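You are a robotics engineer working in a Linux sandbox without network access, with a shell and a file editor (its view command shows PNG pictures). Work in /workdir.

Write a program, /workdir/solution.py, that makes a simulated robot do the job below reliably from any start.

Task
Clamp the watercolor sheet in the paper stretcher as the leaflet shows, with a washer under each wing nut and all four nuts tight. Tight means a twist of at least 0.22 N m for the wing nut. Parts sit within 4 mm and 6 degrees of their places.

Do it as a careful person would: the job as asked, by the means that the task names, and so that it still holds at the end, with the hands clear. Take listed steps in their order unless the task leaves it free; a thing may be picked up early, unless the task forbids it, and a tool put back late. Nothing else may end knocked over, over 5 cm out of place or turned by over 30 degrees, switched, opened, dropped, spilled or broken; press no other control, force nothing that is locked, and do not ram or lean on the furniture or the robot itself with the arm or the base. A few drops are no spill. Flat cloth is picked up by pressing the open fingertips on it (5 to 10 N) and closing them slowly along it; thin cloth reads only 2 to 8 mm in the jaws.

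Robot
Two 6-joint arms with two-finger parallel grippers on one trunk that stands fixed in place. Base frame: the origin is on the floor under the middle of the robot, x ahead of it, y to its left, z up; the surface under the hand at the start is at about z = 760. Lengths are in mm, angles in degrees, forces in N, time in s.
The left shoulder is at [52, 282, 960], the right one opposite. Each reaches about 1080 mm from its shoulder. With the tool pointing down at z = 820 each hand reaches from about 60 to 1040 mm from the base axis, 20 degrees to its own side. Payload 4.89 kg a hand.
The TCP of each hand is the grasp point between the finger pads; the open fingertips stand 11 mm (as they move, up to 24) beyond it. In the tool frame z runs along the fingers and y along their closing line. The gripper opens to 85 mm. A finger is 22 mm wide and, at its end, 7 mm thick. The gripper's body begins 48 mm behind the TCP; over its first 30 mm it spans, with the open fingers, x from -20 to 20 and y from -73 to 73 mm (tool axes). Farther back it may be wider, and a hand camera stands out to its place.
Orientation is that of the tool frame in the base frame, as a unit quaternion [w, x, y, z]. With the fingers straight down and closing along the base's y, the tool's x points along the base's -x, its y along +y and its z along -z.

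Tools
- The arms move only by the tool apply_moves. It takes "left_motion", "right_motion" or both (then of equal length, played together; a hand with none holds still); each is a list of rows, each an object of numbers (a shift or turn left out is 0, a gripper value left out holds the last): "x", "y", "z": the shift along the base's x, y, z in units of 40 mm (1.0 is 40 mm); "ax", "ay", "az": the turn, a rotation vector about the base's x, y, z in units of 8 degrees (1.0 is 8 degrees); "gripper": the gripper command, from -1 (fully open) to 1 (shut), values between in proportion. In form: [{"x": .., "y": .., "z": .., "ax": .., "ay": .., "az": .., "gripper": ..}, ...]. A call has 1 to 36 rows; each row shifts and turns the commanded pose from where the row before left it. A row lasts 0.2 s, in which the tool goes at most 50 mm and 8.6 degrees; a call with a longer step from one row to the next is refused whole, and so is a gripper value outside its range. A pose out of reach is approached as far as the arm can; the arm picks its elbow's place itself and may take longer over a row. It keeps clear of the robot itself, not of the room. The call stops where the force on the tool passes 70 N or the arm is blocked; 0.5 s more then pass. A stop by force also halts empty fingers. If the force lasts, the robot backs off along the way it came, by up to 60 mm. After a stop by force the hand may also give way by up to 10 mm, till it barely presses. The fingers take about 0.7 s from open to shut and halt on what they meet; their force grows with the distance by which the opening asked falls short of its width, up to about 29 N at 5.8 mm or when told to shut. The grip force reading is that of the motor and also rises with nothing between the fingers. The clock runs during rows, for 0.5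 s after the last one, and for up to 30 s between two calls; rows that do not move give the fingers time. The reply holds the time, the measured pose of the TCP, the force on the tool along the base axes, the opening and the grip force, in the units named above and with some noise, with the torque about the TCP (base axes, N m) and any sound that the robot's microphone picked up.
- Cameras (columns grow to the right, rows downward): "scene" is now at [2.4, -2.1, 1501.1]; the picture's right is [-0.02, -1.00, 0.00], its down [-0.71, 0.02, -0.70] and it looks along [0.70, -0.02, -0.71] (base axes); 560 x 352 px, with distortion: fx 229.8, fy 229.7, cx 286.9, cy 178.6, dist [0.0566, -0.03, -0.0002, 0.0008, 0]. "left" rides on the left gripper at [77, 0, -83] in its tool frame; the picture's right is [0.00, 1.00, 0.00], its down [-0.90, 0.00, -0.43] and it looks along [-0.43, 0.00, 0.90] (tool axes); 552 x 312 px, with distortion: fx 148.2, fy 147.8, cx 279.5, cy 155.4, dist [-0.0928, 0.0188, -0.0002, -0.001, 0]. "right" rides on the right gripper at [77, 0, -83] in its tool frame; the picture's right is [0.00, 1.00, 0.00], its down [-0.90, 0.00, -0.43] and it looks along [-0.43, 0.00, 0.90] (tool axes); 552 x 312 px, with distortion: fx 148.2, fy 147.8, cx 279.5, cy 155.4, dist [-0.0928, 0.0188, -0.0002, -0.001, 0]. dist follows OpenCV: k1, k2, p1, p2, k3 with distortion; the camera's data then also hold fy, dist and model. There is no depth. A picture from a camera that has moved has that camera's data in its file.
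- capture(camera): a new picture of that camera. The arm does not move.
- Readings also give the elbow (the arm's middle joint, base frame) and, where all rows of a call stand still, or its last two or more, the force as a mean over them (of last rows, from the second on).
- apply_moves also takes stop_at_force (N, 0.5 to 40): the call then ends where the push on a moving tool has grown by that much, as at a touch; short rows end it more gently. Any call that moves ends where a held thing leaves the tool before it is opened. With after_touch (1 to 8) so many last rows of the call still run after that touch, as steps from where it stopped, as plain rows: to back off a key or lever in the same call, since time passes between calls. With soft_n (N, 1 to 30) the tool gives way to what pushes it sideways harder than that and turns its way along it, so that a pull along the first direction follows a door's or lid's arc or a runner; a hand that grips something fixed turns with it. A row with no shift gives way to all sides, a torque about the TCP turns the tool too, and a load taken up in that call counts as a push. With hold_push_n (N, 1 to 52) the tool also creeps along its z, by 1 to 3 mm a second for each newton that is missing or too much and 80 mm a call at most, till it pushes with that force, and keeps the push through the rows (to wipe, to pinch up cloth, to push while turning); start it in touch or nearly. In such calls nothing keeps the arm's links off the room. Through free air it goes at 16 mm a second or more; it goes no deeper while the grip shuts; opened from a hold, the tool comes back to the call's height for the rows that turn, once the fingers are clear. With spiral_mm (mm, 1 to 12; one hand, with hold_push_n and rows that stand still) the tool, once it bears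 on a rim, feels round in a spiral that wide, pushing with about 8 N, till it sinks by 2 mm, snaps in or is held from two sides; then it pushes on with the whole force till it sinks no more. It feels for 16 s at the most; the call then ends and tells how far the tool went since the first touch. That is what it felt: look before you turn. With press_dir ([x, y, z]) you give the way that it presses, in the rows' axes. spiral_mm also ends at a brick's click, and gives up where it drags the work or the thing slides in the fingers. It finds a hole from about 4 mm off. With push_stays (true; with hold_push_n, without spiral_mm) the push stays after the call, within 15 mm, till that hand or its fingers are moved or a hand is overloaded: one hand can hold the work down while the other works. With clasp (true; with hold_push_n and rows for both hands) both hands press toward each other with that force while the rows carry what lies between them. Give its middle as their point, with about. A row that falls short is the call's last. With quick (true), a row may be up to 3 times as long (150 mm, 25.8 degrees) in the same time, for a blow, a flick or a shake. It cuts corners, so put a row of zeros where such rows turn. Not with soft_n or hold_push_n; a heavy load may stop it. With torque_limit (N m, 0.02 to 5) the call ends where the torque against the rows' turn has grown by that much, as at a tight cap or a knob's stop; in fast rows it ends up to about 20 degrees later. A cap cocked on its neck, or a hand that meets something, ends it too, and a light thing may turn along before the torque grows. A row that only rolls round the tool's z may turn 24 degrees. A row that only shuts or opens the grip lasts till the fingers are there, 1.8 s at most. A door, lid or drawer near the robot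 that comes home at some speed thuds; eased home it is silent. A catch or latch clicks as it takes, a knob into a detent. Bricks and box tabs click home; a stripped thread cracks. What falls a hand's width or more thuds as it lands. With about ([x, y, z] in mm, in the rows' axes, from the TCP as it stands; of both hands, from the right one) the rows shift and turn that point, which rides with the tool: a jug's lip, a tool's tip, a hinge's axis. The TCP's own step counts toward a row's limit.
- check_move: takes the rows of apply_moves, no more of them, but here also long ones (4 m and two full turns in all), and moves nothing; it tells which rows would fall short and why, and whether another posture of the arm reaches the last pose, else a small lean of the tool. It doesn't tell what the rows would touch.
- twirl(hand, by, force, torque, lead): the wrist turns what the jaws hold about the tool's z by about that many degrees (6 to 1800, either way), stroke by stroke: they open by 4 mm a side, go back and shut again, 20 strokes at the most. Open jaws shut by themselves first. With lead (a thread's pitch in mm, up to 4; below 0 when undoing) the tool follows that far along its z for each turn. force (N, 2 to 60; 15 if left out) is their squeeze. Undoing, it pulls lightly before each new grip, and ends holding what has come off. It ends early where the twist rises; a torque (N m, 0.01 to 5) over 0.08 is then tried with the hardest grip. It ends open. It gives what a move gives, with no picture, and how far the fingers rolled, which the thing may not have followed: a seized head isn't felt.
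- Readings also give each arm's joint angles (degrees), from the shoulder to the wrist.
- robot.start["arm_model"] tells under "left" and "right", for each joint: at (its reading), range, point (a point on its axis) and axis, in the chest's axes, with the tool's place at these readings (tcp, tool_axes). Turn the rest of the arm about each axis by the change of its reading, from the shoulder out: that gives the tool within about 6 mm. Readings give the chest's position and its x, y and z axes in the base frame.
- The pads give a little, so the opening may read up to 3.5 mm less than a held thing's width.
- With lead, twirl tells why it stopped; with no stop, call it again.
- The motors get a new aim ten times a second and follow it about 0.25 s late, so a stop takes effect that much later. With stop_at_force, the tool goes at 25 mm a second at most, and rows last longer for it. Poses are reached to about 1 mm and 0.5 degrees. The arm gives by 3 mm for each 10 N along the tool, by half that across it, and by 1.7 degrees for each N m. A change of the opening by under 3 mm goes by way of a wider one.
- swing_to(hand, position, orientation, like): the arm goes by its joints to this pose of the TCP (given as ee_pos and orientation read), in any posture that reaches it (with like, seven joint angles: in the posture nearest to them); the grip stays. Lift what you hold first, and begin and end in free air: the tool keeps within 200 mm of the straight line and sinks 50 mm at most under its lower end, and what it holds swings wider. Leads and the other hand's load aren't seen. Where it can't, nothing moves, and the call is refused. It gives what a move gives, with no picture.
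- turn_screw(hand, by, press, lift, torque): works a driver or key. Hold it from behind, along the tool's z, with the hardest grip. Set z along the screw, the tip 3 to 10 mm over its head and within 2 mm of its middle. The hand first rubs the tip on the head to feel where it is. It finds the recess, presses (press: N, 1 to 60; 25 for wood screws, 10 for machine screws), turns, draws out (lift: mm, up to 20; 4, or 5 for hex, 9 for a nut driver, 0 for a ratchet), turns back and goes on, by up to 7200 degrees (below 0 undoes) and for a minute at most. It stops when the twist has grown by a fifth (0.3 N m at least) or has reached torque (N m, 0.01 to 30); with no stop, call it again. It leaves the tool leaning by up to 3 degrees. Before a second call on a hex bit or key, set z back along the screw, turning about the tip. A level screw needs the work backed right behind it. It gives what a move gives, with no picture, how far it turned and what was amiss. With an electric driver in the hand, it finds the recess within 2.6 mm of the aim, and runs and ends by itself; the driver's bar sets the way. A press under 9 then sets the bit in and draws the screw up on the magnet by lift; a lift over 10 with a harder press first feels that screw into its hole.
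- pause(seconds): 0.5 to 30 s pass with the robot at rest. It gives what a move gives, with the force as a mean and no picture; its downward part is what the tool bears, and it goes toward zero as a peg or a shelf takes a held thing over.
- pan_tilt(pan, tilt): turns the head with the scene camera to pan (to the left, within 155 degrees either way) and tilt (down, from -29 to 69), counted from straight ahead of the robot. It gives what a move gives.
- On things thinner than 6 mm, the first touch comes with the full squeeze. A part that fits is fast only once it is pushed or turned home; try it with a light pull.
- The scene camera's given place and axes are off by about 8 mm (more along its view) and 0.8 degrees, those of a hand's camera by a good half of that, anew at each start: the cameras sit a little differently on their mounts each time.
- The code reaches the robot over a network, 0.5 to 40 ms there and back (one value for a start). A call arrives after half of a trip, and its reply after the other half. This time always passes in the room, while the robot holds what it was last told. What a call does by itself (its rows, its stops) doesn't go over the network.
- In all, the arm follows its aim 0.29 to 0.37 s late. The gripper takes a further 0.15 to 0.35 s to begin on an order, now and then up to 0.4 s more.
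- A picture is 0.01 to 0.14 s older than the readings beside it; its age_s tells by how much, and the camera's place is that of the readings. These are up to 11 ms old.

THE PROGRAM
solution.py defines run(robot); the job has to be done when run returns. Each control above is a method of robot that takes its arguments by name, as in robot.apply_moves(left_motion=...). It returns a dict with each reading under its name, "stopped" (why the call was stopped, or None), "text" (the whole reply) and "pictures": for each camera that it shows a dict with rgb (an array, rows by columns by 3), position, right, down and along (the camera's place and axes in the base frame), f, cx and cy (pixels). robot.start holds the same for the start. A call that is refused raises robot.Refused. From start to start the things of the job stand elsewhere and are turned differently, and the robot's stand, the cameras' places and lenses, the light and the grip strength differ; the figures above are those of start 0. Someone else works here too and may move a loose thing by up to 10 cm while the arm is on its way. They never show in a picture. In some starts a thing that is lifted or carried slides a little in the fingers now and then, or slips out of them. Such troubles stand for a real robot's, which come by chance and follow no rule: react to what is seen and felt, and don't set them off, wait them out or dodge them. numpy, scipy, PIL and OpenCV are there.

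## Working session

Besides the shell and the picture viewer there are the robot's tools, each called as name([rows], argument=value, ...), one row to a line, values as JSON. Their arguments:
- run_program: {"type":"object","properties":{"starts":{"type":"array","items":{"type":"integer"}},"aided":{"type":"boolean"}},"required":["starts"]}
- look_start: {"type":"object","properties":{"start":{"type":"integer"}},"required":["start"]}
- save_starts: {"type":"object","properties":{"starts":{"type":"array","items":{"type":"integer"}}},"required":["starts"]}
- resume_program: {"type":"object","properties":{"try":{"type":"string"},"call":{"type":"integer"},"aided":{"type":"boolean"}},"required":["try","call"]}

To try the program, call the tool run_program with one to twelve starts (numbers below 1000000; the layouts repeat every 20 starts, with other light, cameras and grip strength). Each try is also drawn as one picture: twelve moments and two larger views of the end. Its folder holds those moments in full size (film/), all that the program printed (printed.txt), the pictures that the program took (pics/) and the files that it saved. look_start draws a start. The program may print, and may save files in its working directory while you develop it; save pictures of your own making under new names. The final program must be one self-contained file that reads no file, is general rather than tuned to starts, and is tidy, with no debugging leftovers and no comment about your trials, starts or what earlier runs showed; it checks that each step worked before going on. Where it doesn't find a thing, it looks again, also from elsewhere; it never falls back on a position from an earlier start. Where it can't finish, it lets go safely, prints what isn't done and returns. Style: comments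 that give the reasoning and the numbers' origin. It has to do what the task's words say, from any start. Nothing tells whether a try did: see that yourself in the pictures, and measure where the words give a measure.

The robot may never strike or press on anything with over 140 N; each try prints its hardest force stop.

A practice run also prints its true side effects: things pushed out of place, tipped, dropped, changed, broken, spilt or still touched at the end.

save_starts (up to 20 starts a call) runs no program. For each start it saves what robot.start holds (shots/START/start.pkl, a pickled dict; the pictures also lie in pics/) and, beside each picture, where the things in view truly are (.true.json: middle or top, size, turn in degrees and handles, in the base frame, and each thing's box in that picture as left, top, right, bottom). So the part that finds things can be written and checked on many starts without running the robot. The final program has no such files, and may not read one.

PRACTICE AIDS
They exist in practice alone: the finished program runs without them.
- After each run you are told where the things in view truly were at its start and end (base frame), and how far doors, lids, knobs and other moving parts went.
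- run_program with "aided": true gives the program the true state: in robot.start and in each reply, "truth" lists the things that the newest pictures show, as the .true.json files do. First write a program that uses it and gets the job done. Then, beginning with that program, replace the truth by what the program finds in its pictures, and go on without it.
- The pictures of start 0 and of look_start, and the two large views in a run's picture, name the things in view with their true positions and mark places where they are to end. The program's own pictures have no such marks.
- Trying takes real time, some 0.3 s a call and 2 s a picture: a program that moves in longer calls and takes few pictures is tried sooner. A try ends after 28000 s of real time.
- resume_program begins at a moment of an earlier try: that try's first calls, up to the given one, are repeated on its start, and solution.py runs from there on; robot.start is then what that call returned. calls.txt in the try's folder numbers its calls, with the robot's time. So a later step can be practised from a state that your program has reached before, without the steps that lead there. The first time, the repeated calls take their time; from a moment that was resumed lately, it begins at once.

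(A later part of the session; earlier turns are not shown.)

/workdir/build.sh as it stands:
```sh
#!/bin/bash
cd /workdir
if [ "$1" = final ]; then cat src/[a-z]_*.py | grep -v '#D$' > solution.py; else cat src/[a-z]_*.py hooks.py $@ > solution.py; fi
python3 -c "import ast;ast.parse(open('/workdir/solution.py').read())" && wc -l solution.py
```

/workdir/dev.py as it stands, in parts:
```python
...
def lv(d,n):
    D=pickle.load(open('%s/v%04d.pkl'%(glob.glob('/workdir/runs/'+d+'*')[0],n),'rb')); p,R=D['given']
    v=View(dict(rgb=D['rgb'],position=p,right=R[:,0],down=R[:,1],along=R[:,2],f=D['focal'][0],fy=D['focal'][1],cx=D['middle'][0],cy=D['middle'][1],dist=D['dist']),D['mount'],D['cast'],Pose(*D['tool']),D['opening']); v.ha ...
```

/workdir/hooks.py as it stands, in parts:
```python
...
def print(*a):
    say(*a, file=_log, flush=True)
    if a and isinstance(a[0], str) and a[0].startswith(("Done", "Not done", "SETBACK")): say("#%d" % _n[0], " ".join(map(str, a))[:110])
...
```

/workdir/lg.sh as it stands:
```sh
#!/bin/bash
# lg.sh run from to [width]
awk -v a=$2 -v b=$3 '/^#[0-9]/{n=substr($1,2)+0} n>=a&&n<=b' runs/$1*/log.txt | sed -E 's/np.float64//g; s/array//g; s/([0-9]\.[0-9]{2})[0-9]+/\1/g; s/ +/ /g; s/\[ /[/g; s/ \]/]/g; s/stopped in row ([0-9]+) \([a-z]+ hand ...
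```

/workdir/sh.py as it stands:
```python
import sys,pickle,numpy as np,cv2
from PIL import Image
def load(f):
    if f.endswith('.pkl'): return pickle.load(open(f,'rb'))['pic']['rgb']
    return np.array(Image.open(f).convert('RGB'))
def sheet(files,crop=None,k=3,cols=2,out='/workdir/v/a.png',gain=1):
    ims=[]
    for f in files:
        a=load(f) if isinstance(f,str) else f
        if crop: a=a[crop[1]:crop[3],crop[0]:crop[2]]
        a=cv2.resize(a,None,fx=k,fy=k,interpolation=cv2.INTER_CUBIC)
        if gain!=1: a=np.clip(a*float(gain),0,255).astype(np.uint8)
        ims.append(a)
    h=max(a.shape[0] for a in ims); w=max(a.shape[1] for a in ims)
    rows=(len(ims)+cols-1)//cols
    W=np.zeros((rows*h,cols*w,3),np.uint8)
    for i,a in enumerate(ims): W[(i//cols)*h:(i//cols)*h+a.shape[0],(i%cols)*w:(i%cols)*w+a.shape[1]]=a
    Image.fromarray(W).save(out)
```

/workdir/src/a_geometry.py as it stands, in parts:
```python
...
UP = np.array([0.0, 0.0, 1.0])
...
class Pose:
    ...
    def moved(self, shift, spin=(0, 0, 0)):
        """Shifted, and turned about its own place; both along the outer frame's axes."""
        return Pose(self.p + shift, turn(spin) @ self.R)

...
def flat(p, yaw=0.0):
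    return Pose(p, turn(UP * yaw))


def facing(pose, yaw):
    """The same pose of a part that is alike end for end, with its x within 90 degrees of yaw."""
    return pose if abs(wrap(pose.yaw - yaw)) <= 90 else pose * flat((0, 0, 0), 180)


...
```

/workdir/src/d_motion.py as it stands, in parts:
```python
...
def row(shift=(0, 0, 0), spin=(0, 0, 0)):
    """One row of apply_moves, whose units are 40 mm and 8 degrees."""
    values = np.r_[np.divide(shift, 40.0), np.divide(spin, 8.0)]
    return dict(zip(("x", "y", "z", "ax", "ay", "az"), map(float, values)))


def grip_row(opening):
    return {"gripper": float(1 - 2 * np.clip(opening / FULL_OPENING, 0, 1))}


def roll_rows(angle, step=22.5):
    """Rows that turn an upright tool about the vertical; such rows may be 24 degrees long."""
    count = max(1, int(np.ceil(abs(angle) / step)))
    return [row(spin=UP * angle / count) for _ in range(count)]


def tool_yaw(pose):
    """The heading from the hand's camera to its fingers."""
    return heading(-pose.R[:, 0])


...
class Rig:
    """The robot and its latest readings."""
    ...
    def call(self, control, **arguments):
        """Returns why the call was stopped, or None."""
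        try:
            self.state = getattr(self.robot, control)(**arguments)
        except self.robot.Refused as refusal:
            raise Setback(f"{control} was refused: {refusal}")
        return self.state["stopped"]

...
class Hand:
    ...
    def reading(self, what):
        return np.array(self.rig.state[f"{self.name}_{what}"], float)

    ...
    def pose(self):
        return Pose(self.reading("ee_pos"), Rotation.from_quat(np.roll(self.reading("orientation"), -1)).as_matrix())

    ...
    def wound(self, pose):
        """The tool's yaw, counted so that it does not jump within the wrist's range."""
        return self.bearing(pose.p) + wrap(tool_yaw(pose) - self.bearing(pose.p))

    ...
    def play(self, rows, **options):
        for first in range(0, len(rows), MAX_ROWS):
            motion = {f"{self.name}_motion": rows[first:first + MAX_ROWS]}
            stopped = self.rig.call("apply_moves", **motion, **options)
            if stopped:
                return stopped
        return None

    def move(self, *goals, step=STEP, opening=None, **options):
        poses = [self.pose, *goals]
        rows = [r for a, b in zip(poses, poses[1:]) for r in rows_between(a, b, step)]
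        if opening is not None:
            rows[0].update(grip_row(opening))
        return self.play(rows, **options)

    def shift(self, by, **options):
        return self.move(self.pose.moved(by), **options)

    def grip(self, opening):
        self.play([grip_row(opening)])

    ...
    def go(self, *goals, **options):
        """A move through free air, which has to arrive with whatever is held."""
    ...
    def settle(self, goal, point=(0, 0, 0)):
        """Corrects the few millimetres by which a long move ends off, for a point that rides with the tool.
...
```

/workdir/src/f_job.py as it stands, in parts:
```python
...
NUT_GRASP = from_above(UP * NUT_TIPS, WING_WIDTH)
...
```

```bash
cd /workdir; grep "^P" runs/017_start69/log.txt | sed -E 's/ +/ /g' | cut -c1-400
```

```text
P start 62.160286144363255 [573.4 60.6 824.3] [{'name': 'paper stretcher', 'centre': [636.0, -30.0, 784.0], 'yaw': -89.0, 'tilt': 0, 'foot_top_z': [760.0, 807.0]}, {'name': 'wing nut', 'centre': [573.0, 61.0, 810.0], 'yaw': -117.0, 'tilt': 0, 'foot_top_z': [801.0, 820.0]}]
P 99.1 -0.05 | 99.1 0.00 w20.1 z822.1 [ 0.1 -0.2 -0.8] 
P 96.2 0.02 | 96.2 0.00 w20.1 z822.3 [-0.1 -0.1 -0.4] 
P 93.2 0.02 | 93.2 0.01 w20.1 z822.7 [-0.2 0. -1.6] 
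P 90.2 0.04 | 90.0 0.01 w20.1 z821.9 [ 1.5 -1.1 -1.7] 
P 87.1 -0.02 | 87.1 -0.02 w20.1 z821.9 [ 0.4 0.7 -0.3] 
P 84.2 0.02 | 84.2 -0.02 w20.1 z821.9 [0.3 1.1 0.1] 
P 81.2 -0.01 | 81.2 0.02 w20.1 z821.9 [-0.2 0.3 -0.1] 
P 78.0 0.03 | 78.0 0.03 w20.1 z821.9 [ 0.5 0. -0.5] 
P 75.1 -0.01 | 75.0 -0.06 w12.6 z824.2 [-1.2 -0.4 2.4] 
P 72.2 0.06 | 72.2 -0.04 w12.6 z824.2 [-0.8 -0.7 4.6] 
P 69.1 0.04 | 69.0 0.05 w12.6 z824.2 [0.3 0.2 3.4] 
P 66.2 0.05 | 66.1 0.01 w12.6 z824.2 [-1.1 -0.8 5. ] 
P 63.2 0.03 | 63.1 0.00 w12.6 z824.2 [ 0.2 -0.6 2.9] 
P 60.0 0.05 | 60.0 0.04 w12.6 z824.2 [-1.6 -0.5 4.8] 
P 57.1 0.04 | 57.1 -0.01 w12.6 z824.2 [ 0.2 -0.9 4.7] 
P 54.2 0.04 | 54.2 0.01 w12.6 z824.2 [-0.6 0.1 5.4] 
P 51.2 0.04 | 51.2 -0.01 w12.6 z824.1 [ 0.7 -0.1 1.8] 
P 48.2 0.03 | 48.2 0.01 w12.6 z824.1 [-1.1 -0.5 5.5] 
P 45.2 0.06 | 45.0 0.07 w12.6 z824.1 [ 0.2 -0.5 4.1] 
P 42.3 0.07 | 42.3 0.05 w12.6 z824.1 [ 0.4 -1.5 5.5] 
P 39.2 0.06 | 39.0 -0.02 w12.6 z824.1 [-3.1 -0.6 3.1] 
P 36.2 0.05 | 36.2 0.03 w12.6 z824.1 [-2.9 0.6 4.3] 
P 33.2 0.07 | 33.1 0.03 w12.6 z824.1 [-0.3 -0.9 6.1] 
P 30.3 0.07 | 30.1 0.06 w12.6 z824.1 [ 0. -0.3 5.5] 
P 27.3 0.08 | 27.3 0.05 w12.6 z824.1 [-0.1 0.3 4.9] 
P 24.0 0.08 | 23.9 0.03 w12.6 z824.0 [-0.1 0.1 3.6] 
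P 21.3 0.04 | 21.2 0.06 w12.6 z824.0 [-0.4 -0.8 2.9] 
P 18.3 0.06 | 18.2 0.06 w12.6 z824.0 [-0.1 -0.3 3.8] 
P 15.1 0.07 | 15.1 0.09 w12.6 z824.0 [-1. -1. 5.8] 
P 12.2 0.08 | 12.1 0.05 w12.6 z824.0 [0.2 0.8 3.4] 
P 9.3 0.07 | 9.2 0.03 w12.6 z824.0 [-0.8 -0.3 4.3] 
P 6.2 0.07 | 6.2 0.01 w12.6 z824.0 [ 0.3 -1. 4.4] 
P 3.4 0.07 | 3.4 0.05 w12.6 z824.0 [0. 2.2 4.4] 
P 0.2 0.06 | 0.1 0.07 w12.6 z824.0 [0.4 2.4 4.3] 
P -2.9 0.08 | -2.9 0.04 w12.6 z824.0 [-0.7 0. 6.1] 
P -5.7 0.07 | -5.8 0.05 w12.6 z824.0 [-0.3 -0.6 5.5] 
P -8.6 0.09 | -8.6 0.09 w12.6 z824.0 [-0.2 -1.2 5.5] 
P -11.8 0.07 | -11.8 0.05 w12.6 z824.0 [-1.3 -0.8 3.2] 
P -14.6 0.07 | -14.8 0.09 w12.6 z824.0 [-0.1 -0.4 3. ] 
P -17.8 0.07 | -17.8 0.08 w12.6 z824.0 [-2.7 -0.9 3.4] 
P [{'name': 'paper stretcher', 'centre': [636.0, -30.0, 784.0], 'yaw': -89.0, 'tilt': 0, 'foot_top_z': [760.0, 807.0]}, {'name': 'wing nut', 'centre': [573.0, 61.0, 810.0], 'yaw': 3.0, 'tilt': 0, 'foot_top_z': [800.0, 820.0]}]
P pause 0.05 -17.945412034574257
P regrip 0.06 -17.945412034574257 13.0
P -15.2 -0.05 | -15.1 -0.02 w13.0 z824.3 [-0.1 -0.3 3.2] 
P -12.2 -0.06 | -12.2 -0.04 w13.0 z824.3 [-1.2 -0.7 4.9] 
P -8.9 -0.02 | -8.9 -0.06 w13.0 z824.3 [-1.5 -0.4 4.5] 
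P -6.2 -0.04 | -6.2 -0.03 w13.0 z824.3 [-0.3 -1.2 4.6] 
P -3.1 -0.08 | -3.0 -0.04 w13.0 z824.4 [-0.5 -1.1 3.6] 
P -0.3 -0.02 | -0.3 -0.04 w13.0 z824.4 [ 0.2 -0.1 4.9] 
P 2.9 -0.05 | 2.9 -0.06 w13.0 z824.4 [ 0.3 -0.6 2.7] 
P 6.0 -0.01 | 6.1 -0.02 w13.0 z824.4 [ 0.5 -0.5 2.9] 
P 8.9 -0.06 | 8.9 -0.05 w13.0 z824.4 [-0.4 0.2 4.6] 
P 11.8 -0.07 | 11.8 -0.03 w13.0 z824.4 [ 0. -0.6 4.8] 
P 14.9 -0.04 | 14.9 0.03 w13.0 z824.4 [-0.5 0.4 5.3] 
P 18.1 -0.05 | 18.1 -0.05 w13.0 z824.4 [-0.1 -0.9 4.4] 
P 20.7 -0.03 | 20.7 -0.03 w13.0 z824.4 [-0.2 -0.6 5. ] 
P 23.9 -0.03 | 24.0 -0.05 w13.0 z824.4 [-1. -0.7 6.3] 
P 26.9 -0.02 | 26.9 0.01 w13.0 z824.4 [-0.7 0.2 6. ] 
P 29.9 -0.05 | 29.9 -0.05 w13.0 z824.4 [-0.8 -0.7 5.2] 
P [{'name': 'paper stretcher', 'centre': [636.0, -30.0, 784.0], 'yaw': -89.0, 'tilt': 0, 'foot_top_z': [760.0, 807.0]}, {'name': 'wing nut', 'centre': [573.0, 61.0, 810.0], 'yaw': 51.0, 'tilt': 0, 'foot_top_z': [800.0, 820.0]}]
P lim 0.04 -59.746541514282306 time_s: 808.4
P -60.8 0.05 | -60.8 0.04 w13.0 z824.1 [ 0.7 -0.8 5.5] 
P -62.0 0.06 | -62.1 0.00 w13.0 z824.1 [-2.2 0.7 3.1] 
P -63.3 0.06 | -63.5 0.03 w13.0 z824.1 [-0.4 0.6 2.8] 
P -64.4 0.04 | -64.4 0.08 w13.0 z824.1 [-0.9 -0.1 5.1] 
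P -65.8 0.05 | -65.8 0.02 w13.0 z824.1 [ 0.5 -0.1 5.4] 
P -67.2 0.05 | -67.2 0.03 w13.0 z824.1 [-0.1 -0.3 3. ] 
P -68.0 0.07 | -68.0 0.06 w13.0 z824.1 [-0.3 -0.1 4.1] 
P -69.2 0.07 | -69.3 0.06 w13.0 z824.1 [0.8 0.5 2.6] 
P -70.6 0.07 | -70.7 0.06 w13.0 z824.1 [-0.6 -0.8 2.5] 
P -71.6 0.03 | -71.7 0.01 w13.0 z824.1 [ 0.3 -1. 4.1] 
P -72.9 0.06 | -72.9 0.03 w13.0 z824.1 [-0.6 -0.2 5.2] 
P -74.2 0.03 | -74.3 -0.01 w13.0 z824.1 [-1.1 -1.2 5.9] 
P -75.3 0.06 | -75.5 -0.02 w13.0 z824.1 [-1.8 2.3 4.9] 
P -76.5 0.06 | -76.6 0.05 w13.0 z824.1 [ 0.2 -0.4 5. ] 
P -77.8 0.06 | -77.8 0.05 w13.0 z824.1 [-0.6 -0.1 6.3] 
P -79.0 0.02 | -79.0 0.05 w13.0 z824.1 [-1. -0.5 5.9] 
P -80.2 0.04 | -80.3 0.00 w13.0 z824.1 [-0.5 -0.3 5.9] 
P -81.4 0.06 | -81.5 0.04 w13.0 z824.1 [2.9 0.3 2.4] 
P -82.5 0.07 | -82.5 0.01 w13.0 z824.1 [ 0.2 -0.5 5.8] 
P -83.8 0.06 | -83.8 0.03 w13.0 z824.1 [-0.5 0.2 2.9] 
P -85.0 0.05 | -85.0 0.04 w13.0 z824.1 [1.3 3.8 3.3] 
P -86.3 0.07 | -86.4 0.01 w13.0 z824.1 [0.6 3. 3.5] 
P -87.2 0.07 | -87.2 0.03 w13.0 z824.1 [ 0.2 -0.6 5.5] 
P -88.5 0.05 | -88.5 0.07 w13.0 z824.1 [-1.4 0. 6.2] 
P -89.7 0.02 | -89.7 0.05 w13.0 z824.1 [-0.2 0. 6.1] 
P -91.0 0.07 | -91.0 0.02 w13.0 z824.1 [0.3 0.7 6.1] 
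P -92.1 0.05 | -92.1 0.07 w13.0 z824.1 [-0.9 -0.1 2.7] 
P -93.4 0.09 | -93.5 0.07 w13.0 z824.1 [-0.3 0. 3.4] 
P -94.6 0.08 | -94.6 -0.02 w13.0 z824.1 [-1.3 -0.5 5.9] 
P -95.7 0.06 | -95.8 0.05 w13.0 z824.1 [-0.9 -1.7 5.3] 
P [{'name': 'paper stretcher', 'centre': [636.0, -30.0, 784.0], 'yaw': -89.0, 'tilt': 0, 'foot_top_z': [760.0, 807.0]}, {'name': 'wing nut', 'centre': [573.0, 61.0, 810.0], 'yaw': -74.0, 'tilt': 0, 'foot_top_z': [800.0, 819.0]}]
```

View /workdir/runs/017_start69/film.png

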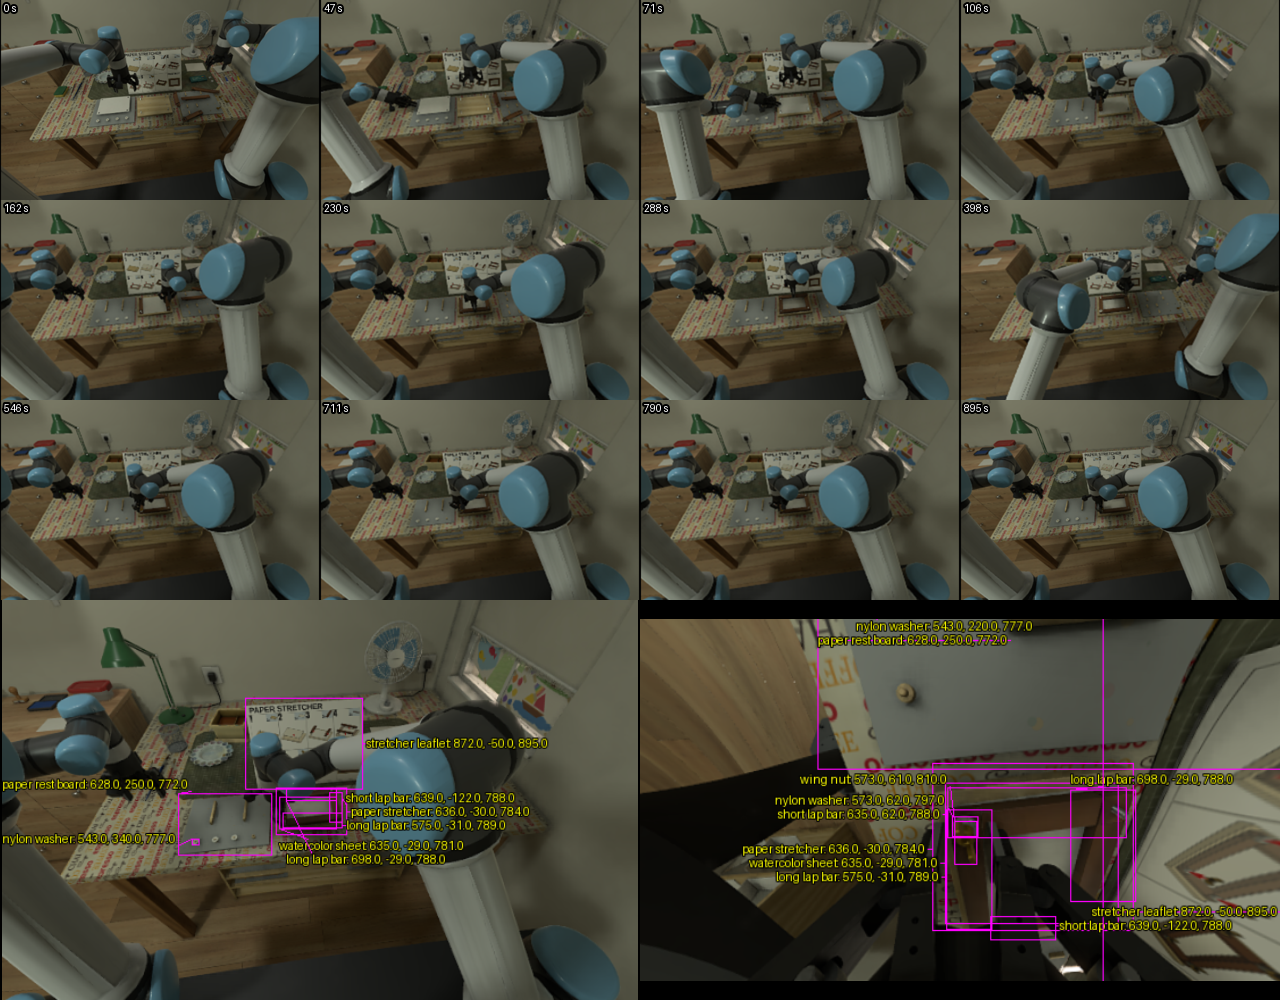

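```bash
cd /workdir; cat > x3.py <<'EOF'
def run(robot):
  try:
    rig=Rig(robot); h=rig.right
    def T(): return h.reading("ft_torque")[2]
    def tr():
        p=robot.capture(camera="right")
        return [(t["centre"],t["yaw"],t["foot_top_z"]) for t in p.get("truth",[]) if t["name"] in("wing nut","paper stretcher") and t.get("centre",[0,0,0])[2]>765 and t.get("centre")[1]>-200]
    h.grip(52); h.shift(UP*30); t=tr(); print("P start",t)
    nut=[a for a in t if a[0][2]>800][0]
    g=facing(flat((*nut[0][:2],800.8),nut[1]),40)*NUT_GRASP
    h.go(g.moved(UP*15)); h.settle(g.moved(UP*12)); h.move(g,step=4,stop_at_force=5); h.grip(0); print("P grip",h.pose.p,tool_yaw(h.pose),h.opening)
    def regrip():
        if h.wound(h.pose)<-70: h.play([grip_row(52)]+roll_rows(180)); h.grip(0); print("P regrip")
    for k in range(12):
        regrip()
        s=h.play(roll_rows(-60,4),torque_limit=0.12); print("P fast %.1f %.2f z%.1f"%(tool_yaw(h.pose),T(),h.pose.p[2]),bool(s))
        if s: break
    def sweep(step,n,limit):
        for k in range(n):
            h.play(roll_rows(step,1.0)); a=T(); y=tool_yaw(h.pose)
            h.play([row()]*3); b=T()
            print("P %.1f %.2f | %.1f %.2f w%.1f z%.1f"%(y,a,tool_yaw(h.pose),b,h.opening,h.pose.p[2]),rig.state.get("sound") or "")
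            if abs(b)>limit: break
    regrip()
    sweep(-2,30,0.42)
    print("P",tr())
    rig.call("pause",seconds=4); print("P pause",T(),tool_yaw(h.pose))
    h.grip(20); h.grip(0); print("P regrip",T(),tool_yaw(h.pose),h.opening)
    sweep(2,14,0.6)
    print("P",tr())
    h.grip(30)
  except Exception: print(traceback.format_exc()); say(traceback.format_exc()[-300:])
EOF
./build.sh x3.py
```

```text
1591 solution.py
```

resume_program(try="016_start69", call=380, aided=true)

```text
start 69: the program ran to its end; ended at 759 s after 108 calls; force stops 0; side effects: none; picture: runs/018_start69/film.png
truly, at the start (base frame, mm): paper stretcher middle [631.0, -26.0, 784.0], turned -89.0 degrees; watercolor sheet middle [664.0, 250.0, 785.0], turned -90.0 degrees; short lap bar middle [506.0, -273.0, 777.0], turned -72.0 degrees; long lap bar middle [658.0, -335.0, 783.0], turned -90.0 degrees; short lap bar middle [677.0, -199.0, 771.0], turned 1.0 degrees; long lap bar middle [734.0, -436.0, 775.0], turned -110.0 degrees; nylon washer middle [543.0, 340.0, 777.0], turned -90.0 degrees; nylon washer middle [543.0, 280.0, 777.0], turned -90.0 degrees; nylon washer middle [543.0, 220.0, 777.0], turned -90.0 degrees; nylon washer middle [543.0, 160.0, 777.0], turned -90.0 degrees; wing nut middle [658.0, -529.0, 770.0], turned -73.0 degrees; wing nut middle [487.0, -447.0, 770.0], turned 44.0 degrees; wing nut middle [548.0, -466.0, 778.0], turned -83.0 degrees; wing nut middle [607.0, -555.0, 770.0], turned -115.0 degrees; stretcher bar board middle [628.0, -350.0, 768.0], turned -90.0 degrees; paper rest board middle [628.0, 250.0, 772.0], turned -90.0 degrees
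truly, at the end (base frame, mm): paper stretcher middle [635.0, -30.0, 784.0], turned -89.0 degrees; watercolor sheet middle [635.0, -29.0, 781.0], turned -89.0 degrees; short lap bar middle [634.0, 62.0, 788.0], turned 1.0 degrees; long lap bar middle [574.0, -31.0, 789.0], turned -89.0 degrees; short lap bar middle [637.0, -122.0, 788.0], turned 1.0 degrees; long lap bar middle [696.0, -29.0, 788.0], turned -89.0 degrees; nylon washer middle [543.0, 340.0, 777.0], turned -90.0 degrees; nylon washer middle [543.0, 280.0, 777.0], turned -90.0 degrees; nylon washer middle [543.0, 220.0, 777.0], turned -90.0 degrees; nylon washer middle [572.0, 62.0, 797.0], turned -70.0 degrees; wing nut middle [573.0, 61.0, 810.0], turned -80.0 degrees; paper rest board middle [628.0, 250.0, 772.0], turned -90.0 degrees; stretcher leaflet middle [872.0, -50.0, 895.0], turned -90.0 degrees; medium round brush middle [890.0, 515.0, 765.0], turned 2.0 degrees; large round brush middle [902.0, 560.0, 766.0], turned -3.0 degrees; sponge middle [860.0, 670.0, 776.0]
```

```bash
cd /workdir; grep "^P" runs/018_start69/log.txt | sed -E 's/ +/ /g' | cut -c1-300
```

```text
P start [([636.0, -30.0, 784.0], -89.0, [760.0, 807.0]), ([573.0, 61.0, 811.0], -117.0, [801.0, 820.0])]
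P grip [573.1 60.8 836.4] 63.185034235991566 2.8
P fast 3.3 -0.01 z836.4 False
P fast -56.7 0.05 z836.3 False
P fast -116.7 0.00 z836.1 False
P regrip
P fast 3.3 0.03 z836.3 False
P fast -47.2 -0.11 z836.0 True
P -48.4 0.14 | -48.7 0.05 w3.5 z836.0 
P -50.6 0.14 | -50.7 0.08 w3.5 z836.0 
P -52.5 0.14 | -52.6 0.10 w3.5 z836.0 
P -54.5 0.24 | -54.7 0.11 w3.5 z835.9 
P -56.6 0.19 | -56.7 0.08 w3.5 z835.9 
P -58.7 0.21 | -58.8 0.15 w3.5 z835.9 
P -60.7 0.16 | -60.8 0.03 w3.5 z835.9 
P -62.5 0.07 | -62.7 0.02 w3.3 z835.9 
P -64.7 0.21 | -64.9 0.14 w3.4 z835.9 
P -66.4 0.24 | -66.6 0.13 w3.4 z835.9 
P -68.4 0.29 | -68.7 0.15 w3.4 z835.9 
P -70.4 0.29 | -70.6 0.18 w3.4 z835.9 
P -72.3 0.35 | -72.5 0.16 w3.4 z835.9 
P -74.1 0.35 | -74.5 0.19 w3.4 z835.9 
P -76.4 0.39 | -76.7 0.23 w3.4 z835.9 
P -78.1 0.37 | -78.4 0.17 w3.4 z835.9 
P -80.0 0.45 | -80.3 0.26 w3.4 z835.9 
P -82.1 0.46 | -82.5 0.32 w3.4 z835.9 
P -84.0 0.41 | -84.3 0.29 w3.4 z835.9 
P -86.1 0.51 | -86.4 0.31 w3.4 z835.9 
P -87.9 0.47 | -88.2 0.27 w3.4 z835.9 
P -89.9 0.45 | -90.2 0.31 w3.4 z835.9 
P -92.1 0.50 | -92.4 0.31 w3.3 z835.9 
P -94.0 0.50 | -94.3 0.34 w3.7 z835.9 
P -95.8 0.57 | -96.1 0.34 w3.6 z835.9 
P -98.0 0.54 | -98.3 0.37 w3.8 z835.9 
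P -99.8 0.56 | -100.1 0.38 w3.6 z835.9 
P -101.8 0.53 | -102.1 0.38 w3.7 z835.9 
P -104.0 0.58 | -104.4 0.41 w3.5 z835.9 
P -105.8 0.55 | -106.3 0.43 w3.5 z835.9 
P [([633.0, -32.0, 784.0], -91.0, [760.0, 807.0]), ([574.0, 61.0, 810.0], -105.0, [800.0, 820.0])]
P pause 0.26 -106.51227623102304
P regrip 0.25 -106.58080124775803 3.6
P -105.4 -0.24 | -105.3 -0.17 w3.6 z835.9 
P -104.0 -0.49 | -103.5 -0.28 w3.6 z835.9 
P -101.8 -0.47 | -101.4 -0.31 w3.6 z835.9 
P -99.8 -0.51 | -99.5 -0.32 w3.6 z836.1 
P -97.7 -0.49 | -97.3 -0.31 w3.6 z836.1 
P -95.8 -0.40 | -95.6 -0.26 w3.6 z836.1 
P -93.9 -0.42 | -93.6 -0.27 w3.6 z835.9 
P -91.5 -0.38 | -91.1 -0.24 w3.6 z835.9 
P -89.7 -0.39 | -89.4 -0.21 w3.6 z835.9 
P -87.7 -0.40 | -87.6 -0.24 w3.6 z835.9 
P -85.5 -0.35 | -85.2 -0.22 w3.6 z835.9 
P -83.7 -0.40 | -83.4 -0.22 w3.6 z835.9 
P -81.7 -0.33 | -81.4 -0.18 w3.6 z835.9 
P -79.7 -0.30 | -79.4 -0.15 w3.6 z835.9 
P [([635.0, -30.0, 784.0], -89.0, [760.0, 807.0]), ([573.0, 61.0, 810.0], -80.0, [800.0, 820.0])]
```

```bash
cd /workdir; ./lg.sh 016_start70 112 146 190 | sed -E 's/\{.*\}//' | cut -c1-150; echo ....;  ./lg.sh 016_start70 163 214 190 | sed -E 's/\{.*\}//' | cut -c1-150
```

```text
#112 t156 r n1 [711.4 -172.3 803.5] yaw -87.0 lean 0.3 F [0.8 0.6 0.5] T [0.03 0.01 0.01] w 26.1 
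#113 t157 r n3 [711.6 -172.6 828.2] yaw -87.0 lean 0.2 F [-0.7 1.1 -0.6] T [0. -0.01 0.01] w 26.1 
#114 t158 r n1 [711.5 -172.7 868.1] yaw -87.0 lean 0.3 F [0.2 0.3 -0.4] T [0.02 0.04 0.03] w 26.1 
#115 t161 r n13 [608.4 123.3 858.9] yaw 1.0 lean 0.5 F [-0.7 -0.8 -0.5] T [0.01 -0.03 0.] w 26.1 
#116 look right
 held 0.82 [0.85 -0.68 0.57] [0.02 -0.68 0.22]
 hover base 0.76 [0.29 -0.83] -0.15
#117 t163 r n1 [611.6 121.9 835.9] yaw 1.4 lean 0.3 F [1. 0.2 -0.7] T [-0.01 0.01 0.] w 26.1  
#118 t164 r n3 [612.5 123.1 830.6] yaw 1.4 lean 0.3 F [0.6 0.3 -0.9] T [0.02 -0.03 -0.01] w 26.1  
#119 t165 r n3 [610.4 123.1 830.] yaw 1.4 lean 0.3 F [0.7 0.1 -2.] T [0.03 0. -0.01] w 26.1  
#120 t166 r n3 [611.8 123.3 831.9] yaw 1.4 lean 1.0 F [0.2 -0.6 -0.6] T [0. 0.01 -0.02] w 26.1  
#121 t168 r n3 [611.8 122.3 831.8] yaw 1.4 lean 0.8 F [0.9 1.1 -0.7] T [-0.02 -0.01 -0.01] w 26.1  
#122 t170 r n8 [612. 122.3 823.8] yaw 1.3 lean 0.9 F [0.7 1. -0.8] T [-0.01 -0.04 -0.02] w 26.1  STOP8 touch
DEPTH long bar 4.44 off [0.58 -0.35]
#123 t172 r n6 [611.4 122.5 819.3] yaw 1.3 lean 0.3 F [-0.2 0.1 0.5] T [-0.05 0.02 0.01] w 26.1  STOP5 touch
 before 10.26
#124 t174 r n11 [611.6 122.8 819.2] yaw 1.3 lean 0.5 F [-0.6 0.5 6.3] T [-0.13 -0.14 0.02] w 26.1  
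 before 10.16
#125 t177 r n11 [611.4 122.9 819.1] yaw 1.3 lean 0.3 F [0.7 -1.2 9.6] T [-0.11 -0.1 0.] w 26.1  
 before 10.06
#126 t180 r n11 [611.6 123.1 819.] yaw 1.3 lean 0.4 F [0.4 -1. 12.9] T [-0.25 -0.02 0.01] w 26.1  
SEATED 9.96
#127 t181 r n2 [611.3 123. 819.2] yaw 1.3 lean 0.5 F [1.1 -0.9 9.1] T [-0.12 0.1 0.] w 26.1 
#128 t183 r n6 [611.3 123.1 819.2] yaw 1.3 lean 0.5 F [0.2 -1.3 8.9] T [-0.13 0.07 -0.01] w 26.1 
#129 t185 r n7 [610.7 122. 829.7] yaw 1.1 lean 0.6 F [-0.1 -0.7 0.] T [0. 0.01 0.03] w 26.1 
#130 t187 r n6 [610.7 122. 829.7] yaw 1.1 lean 0.6 F [0.1 0.3 0.3] T [0.04 0.02 0.02] w 26.1 
#131 t187 r n1 [611.7 123.7 869.3] yaw 1.1 lean 0.6 F [-0.6 -0.4 -0.3] T [0.01 -0.01 -0.01] w 26.1 
#132 t190 r n12 [611.5 23.1 935.7] yaw -88.5 lean 0.0 F [0.4 -0.1 0.] T [-0.02 -0.05 0.] w 26.1 
#133 look right
 base fits [(([612.36, 61.1]), 1.2, 0.88), (([645.74, 28.95]), 91.12, 0.25)]
#134 t195 r n13 [613. 123.1 858.8] yaw 1.5 lean 0.8 F [-0.1 -0.3 0.3] T [0.01 -0.02 0.03] w 26.1 
#135 look right
 held 0.83 [0.13 -0.01 0.18] [0.01 -1.68 -0.19]
 hover base 0.7 [0.62 -0.56] -0.0
#136 t197 r n1 [610.9 121.9 837.1] yaw 1.3 lean 2.2 F [-0.8 -0.7 -0.3] T [-0.02 0.02 0.01] w 26.1  
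#137 t198 r n3 [613. 123.3 829.8] yaw 1.3 lean 2.3 F [0.4 0.2 -0.7] T [-0.01 -0.01 0.02] w 26.1  
#138 t199 r n3 [610.5 121.9 831.7] yaw 1.3 lean 2.2 F [0.2 -0.1 -0.8] T [0.01 -0.04 -0.01] w 26.1  
#139 t200 r n3 [612.6 121.9 831.6] yaw 1.3 lean 2.2 F [0.1 0.5 -1.] T [-0.04 0.02 0.01] w 26.1  
#140 t202 r n3 [611.4 123. 831.4] yaw 1.3 lean 2.2 F [-0.2 0.1 -0.5] T [0. 0. 0.02] w 26.1  
#141 t204 r n8 [611.9 123. 822.6] yaw 1.3 lean 2.2 F [-0.3 -0.1 -0.1] T [0.01 0. 0.] w 26.1  
DEPTH long bar 5.81 off [-0.54 0.45]
#142 t205 r n5 [611.7 123.2 814.8] yaw 1.3 lean 2.5 F [0.2 -0.5 0.1] T [-0.05 0.08 -0.03] w 26.1  STOP5 touch
 before 5.59
#143 t208 r n11 [612.4 123.3 811.8] yaw 1.3 lean 2.8 F [-0.4 0.2 6.5] T [-0.03 0.26 0.01] w 26.1  
 before 2.59
#144 t211 r n11 [612.7 123.4 811.6] yaw 1.3 lean 2.6 F [-1.9 1.3 9.3] T [-0.01 0.14 -0.03] w 26.1  
 before 2.39
#145 t214 r n11 [612.7 123.7 811.5] yaw 1.3 lean 2.5 F [-0.4 -1.7 15.6] T [-0.13 0.14 0.] w 26.1  
SEATED 2.29
#146 t216 r n1 [612.9 123.6 810.8] yaw 1.3 lean 2.5 F [0.1 -0.4 0.2] T [-0.01 0.02 -0.04] w 38.8 
....
#163 t240 r n12 [622. -43.9 868.5] yaw 20.8 lean 0.9 F [-0.6 0.6 0.1] T [-0.04 -0.03 0.] w 0.0 STOP11 held thing left the tool; the commanded pose is 
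SETBACK the right hand was stopped: STOP11 held thing left the tool; the commanded pose is now the measured one
#164 t241 r n1 [622.3 -45.3 868.5] yaw 20.8 lean 0.9 F [0.6 -0.1 -0.4] T [-0.04 -0.04 0.01] w 38.9 
#165 t244 r n14 [613.4 24.6 936.4] yaw -88.9 lean 0.3 F [0. 1. 0.6] T [0. 0.02 0.03] w 38.9 
#166 look right
 base fits [(([612.52, 60.53]), 1.58, 0.79), (([612.4 , 60.51]), 1.58, 0.76)]
CHECK long bar 0.06 [1.55 4.45 0.] -0.03
#167 t248 r n12 [660.1 -44.8 917.] yaw 0.3 lean 0.1 F [-0.3 -0.1 0.] T [0.01 -0.04 0.03] w 85.3 
#168 look right
#169 t252 r n8 [555.4 -26. 839.] yaw 51.3 lean 0.3 F [-0.1 -0.6 0.6] T [0.01 -0.04 -0.03] w 39.9 
#170 look right
#171 t253 r n1 [555.5 -26.1 868.5] yaw 51.3 lean 0.3 F [-0.4 -0.7 -0.5] T [0. 0.01 0.] w 39.9 
#172 t254 r n3 [650.4 -101.4 867.4] yaw 51.3 lean 0.4 F [0. -0.4 0.2] T [-0.02 -0.02 0.01] w 39.9 
#173 look right
 bar 0.86 0.37 0.82 [4.3 0.06 -0.04]
locate long bar [636.68 -118.38 781.42] -> (([636.55, -117.72, 783.21]), 51.3, 4.3)
#174 t256 r n2 [655.7 -99.7 834.8] yaw 51.2 lean 4.3 F [0.2 -0.3 0.] T [-0.03 0.02 -0.04] w 39.9 
#175 look right
take long bar [-0.12 0.45 -0.23] 0.85
#176 t258 r n3 [654. -99.9 817.8] yaw 51.2 lean 4.2 F [-0.4 1. -0.7] T [0. 0.03 0.01] w 39.9  
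#177 t259 r n4 [654.3 -100. 804.] yaw 51.2 lean 4.4 F [0.1 0. -0.6] T [-0.03 0.01 0.01] w 39.9  
#178 t260 r n1 [654.3 -100. 804.1] yaw 51.2 lean 4.3 F [0.3 -0.6 0.2] T [0. -0.04 0.01] w 26.6 
#179 t262 r n3 [652.9 -99.2 827.8] yaw 51.2 lean 4.4 F [-0.5 -0.1 -0.2] T [0.02 0.01 0.02] w 26.6 
#180 t262 r n1 [653.2 -100.5 868.5] yaw 51.2 lean 4.4 F [0.6 0.1 -0.3] T [0.03 -0.01 -0.01] w 26.6 
#181 t264 r n8 [640.2 2. 858.5] yaw 1.6 lean 0.5 F [0. 0.4 -0.4] T [0.02 -0.01 0.01] w 26.6 
#182 look right
 held 0.71 [13.06 -0.33 0.85] [0. 2.01 -0.3]
 hover base 0.64 [-0.08 1.36] -0.36
#183 t266 r n1 [651.4 0.2 838.4] yaw 1.1 lean 1.8 F [-0.4 -0.2 0.1] T [0.05 -0.02 -0.02] w 26.6  
#184 t268 r n3 [650.9 2.2 833.3] yaw 1.1 lean 1.7 F [0.5 0.3 -0.5] T [0. 0.05 0.] w 26.6  
#185 t269 r n3 [650.8 0.9 833.2] yaw 1.0 lean 1.7 F [-0.1 0. -0.8] T [-0.01 0.04 -0.03] w 26.6  
#186 t270 r n8 [650.8 0.9 833.2] yaw 1.0 lean 1.7 F [0.3 0.2 0.4] T [0. 0.03 -0.03] w 26.6  STOP3 touch
DEPTH long bar -2.72 off [-0.43 -0.33]
#187 t274 r n3 [649.1 2. 828.] yaw 1.1 lean 0.9 F [0.6 0.1 0.6] T [0.01 -0.01 0.01] w 26.1  stopped in row 3 (right hand): it sank 
SPIRAL 2.48 [-2.46 0.74]
 before 16.72
#188 t277 r n11 [649.1 2.4 827.9] yaw 1.1 lean 0.9 F [-0.4 -1.8 6.9] T [-0.03 -0.1 0.01] w 26.1  
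 before 16.62
#189 t280 r n11 [649.1 2.5 827.9] yaw 1.1 lean 0.9 F [-2.6 -1.2 10.4] T [-0.04 -0.03 0.05] w 26.1  
 before 16.62
#190 t283 r n11 [649.2 2.5 827.8] yaw 1.1 lean 1.1 F [-3.1 -0.4 14.5] T [0.06 0.11 0.02] w 26.1  
SEATED 16.52
#191 t284 r n2 [649.1 2.5 827.9] yaw 1.1 lean 1.1 F [-1.8 -0.3 6.2] T [-0.01 -0.14 0.07] w 26.1 
#192 t286 r n6 [649.4 2.3 828.] yaw 1.1 lean 1.1 F [-0.4 -0.1 6.2] T [0. 0.04 -0.04] w 26.1 
#193 t288 r n7 [649.3 0.8 839.1] yaw 1.1 lean 1.1 F [0.2 -0.7 -0.6] T [-0.01 -0.03 0.01] w 26.1 
#194 t289 r n6 [649.3 0.8 839.1] yaw 1.1 lean 1.1 F [0. 0. 0.1] T [0.01 -0.03 0.02] w 26.1 
#195 t290 r n1 [649.4 0.8 868.3] yaw 1.1 lean 1.0 F [0.8 0.4 -0.2] T [-0.03 0. 0.03] w 26.1 
#196 t293 r n12 [613.6 26.6 936.7] yaw -88.4 lean 0.3 F [0.6 -0.3 -0.1] T [-0.01 0.02 -0.03] w 26.1 
#197 look right
 base fits [(([612.03, 60.85]), 1.29, 0.84), (([612.12, 60.83]), 1.3, 0.85), (([650.62, -121.06]), 92.13, 0.17)]
#198 t297 r n13 [651.1 0.8 860.9] yaw 0.7 lean 2.1 F [0.7 0.2 -0.5] T [-0.02 -0.03 -0.02] w 26.1 
#199 look right
 held 0.64 [-9.54 -0.36 -1.04] [0.01 2.23 -0.01]
 hover base 0.0 [0. 0.] 0.0
#200 t298 r n1 [650.8 0.6 867.9] yaw 1.1 lean 2.0 F [0.3 -0.1 -0.1] T [0.04 -0.02 0.] w 26.1 
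#201 t301 r n12 [612. 24.9 937.] yaw -88.9 lean 0.2 F [0.1 -0.3 -0.5] T [0.04 0. 0.03] w 26.1 
#202 look right
 base fits [(([612.34, 60.64]), 1.32, 0.84), (([612.54, 60.6]), 1.43, 0.84), (([616.83, -90.78]), 72.78, 0.15)]
#203 t305 r n13 [642. -0.6 859.] yaw 0.9 lean 4.0 F [0.1 -0.3 0.7] T [0.01 -0.02 -0.02] w 26.1 
#204 look right
 held 0.61 [0.45 -0.12 -0.01] [0.05 -0.74 0.35]
 hover base 0.0 [0. 0.] 0.0
#205 t307 r n1 [641.9 1.6 838.5] yaw 1.2 lean 3.5 F [0.1 -0.3 -1.2] T [-0.03 -0.03 -0.04] w 26.1  
#206 t308 r n3 [639.4 1.3 832.5] yaw 1.3 lean 3.4 F [-1. -0.5 -0.6] T [0. 0.03 -0.02] w 26.1  
#207 t309 r n3 [641.8 1.5 833.1] yaw 1.3 lean 3.4 F [0. 0.1 0.8] T [0.01 0.04 -0.02] w 26.1  
#208 t311 r n3 [639.7 1.4 833.1] yaw 1.3 lean 3.4 F [-0.1 -0.5 -0.2] T [-0.04 -0.01 -0.05] w 26.1  
#209 t312 r n3 [641.9 0.8 833.4] yaw 1.3 lean 3.4 F [-0.6 -0.6 -0.4] T [-0.01 0.1 0.04] w 26.1  
#210 t313 r n3 [640.8 1.7 833.1] yaw 1.3 lean 3.4 F [0.5 0. 1.1] T [-0.02 0.09 0.] w 26.1  
#211 t315 r n8 [641.4 1.6 828.1] yaw 1.3 lean 3.2 F [0.7 0.2 1.9] T [0.02 0.27 0.02] w 26.1  STOP7 touch
DEPTH long bar 1.72 off [-0.27 0.62]
 before 17.48
#212 t318 r n11 [640.9 1.5 828.] yaw 1.3 lean 3.3 F [0.2 0.3 5.3] T [-0.04 0.13 0.] w 26.1  
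 before 17.38
#213 t321 r n11 [641.5 1.9 827.9] yaw 1.3 lean 3.4 F [-2.7 -0.9 9.] T [0. 0.07 0.02] w 26.1  
 before 17.28
#214 t324 r n11 [641.6 1.9 827.8] yaw 1.3 lean 3.6 F [-2.7 1. 15.1] T [0. 0.2 0.01] w 26.1  
SEATED 17.18
```

```bash
cd /workdir; cat > t22.py <<'EOF'
exec(open('dev.py').read())
ims=[]
for n in (116,133,182,199,204,197):
    v=lv('016_start70',n); ims.append(np.clip(v.rgb[:,120:440]*1.5,0,255).astype('u1'))
sheet(ims,k=2,cols=3)
EOF
python3 t22.py
```

```text
(no output)
```

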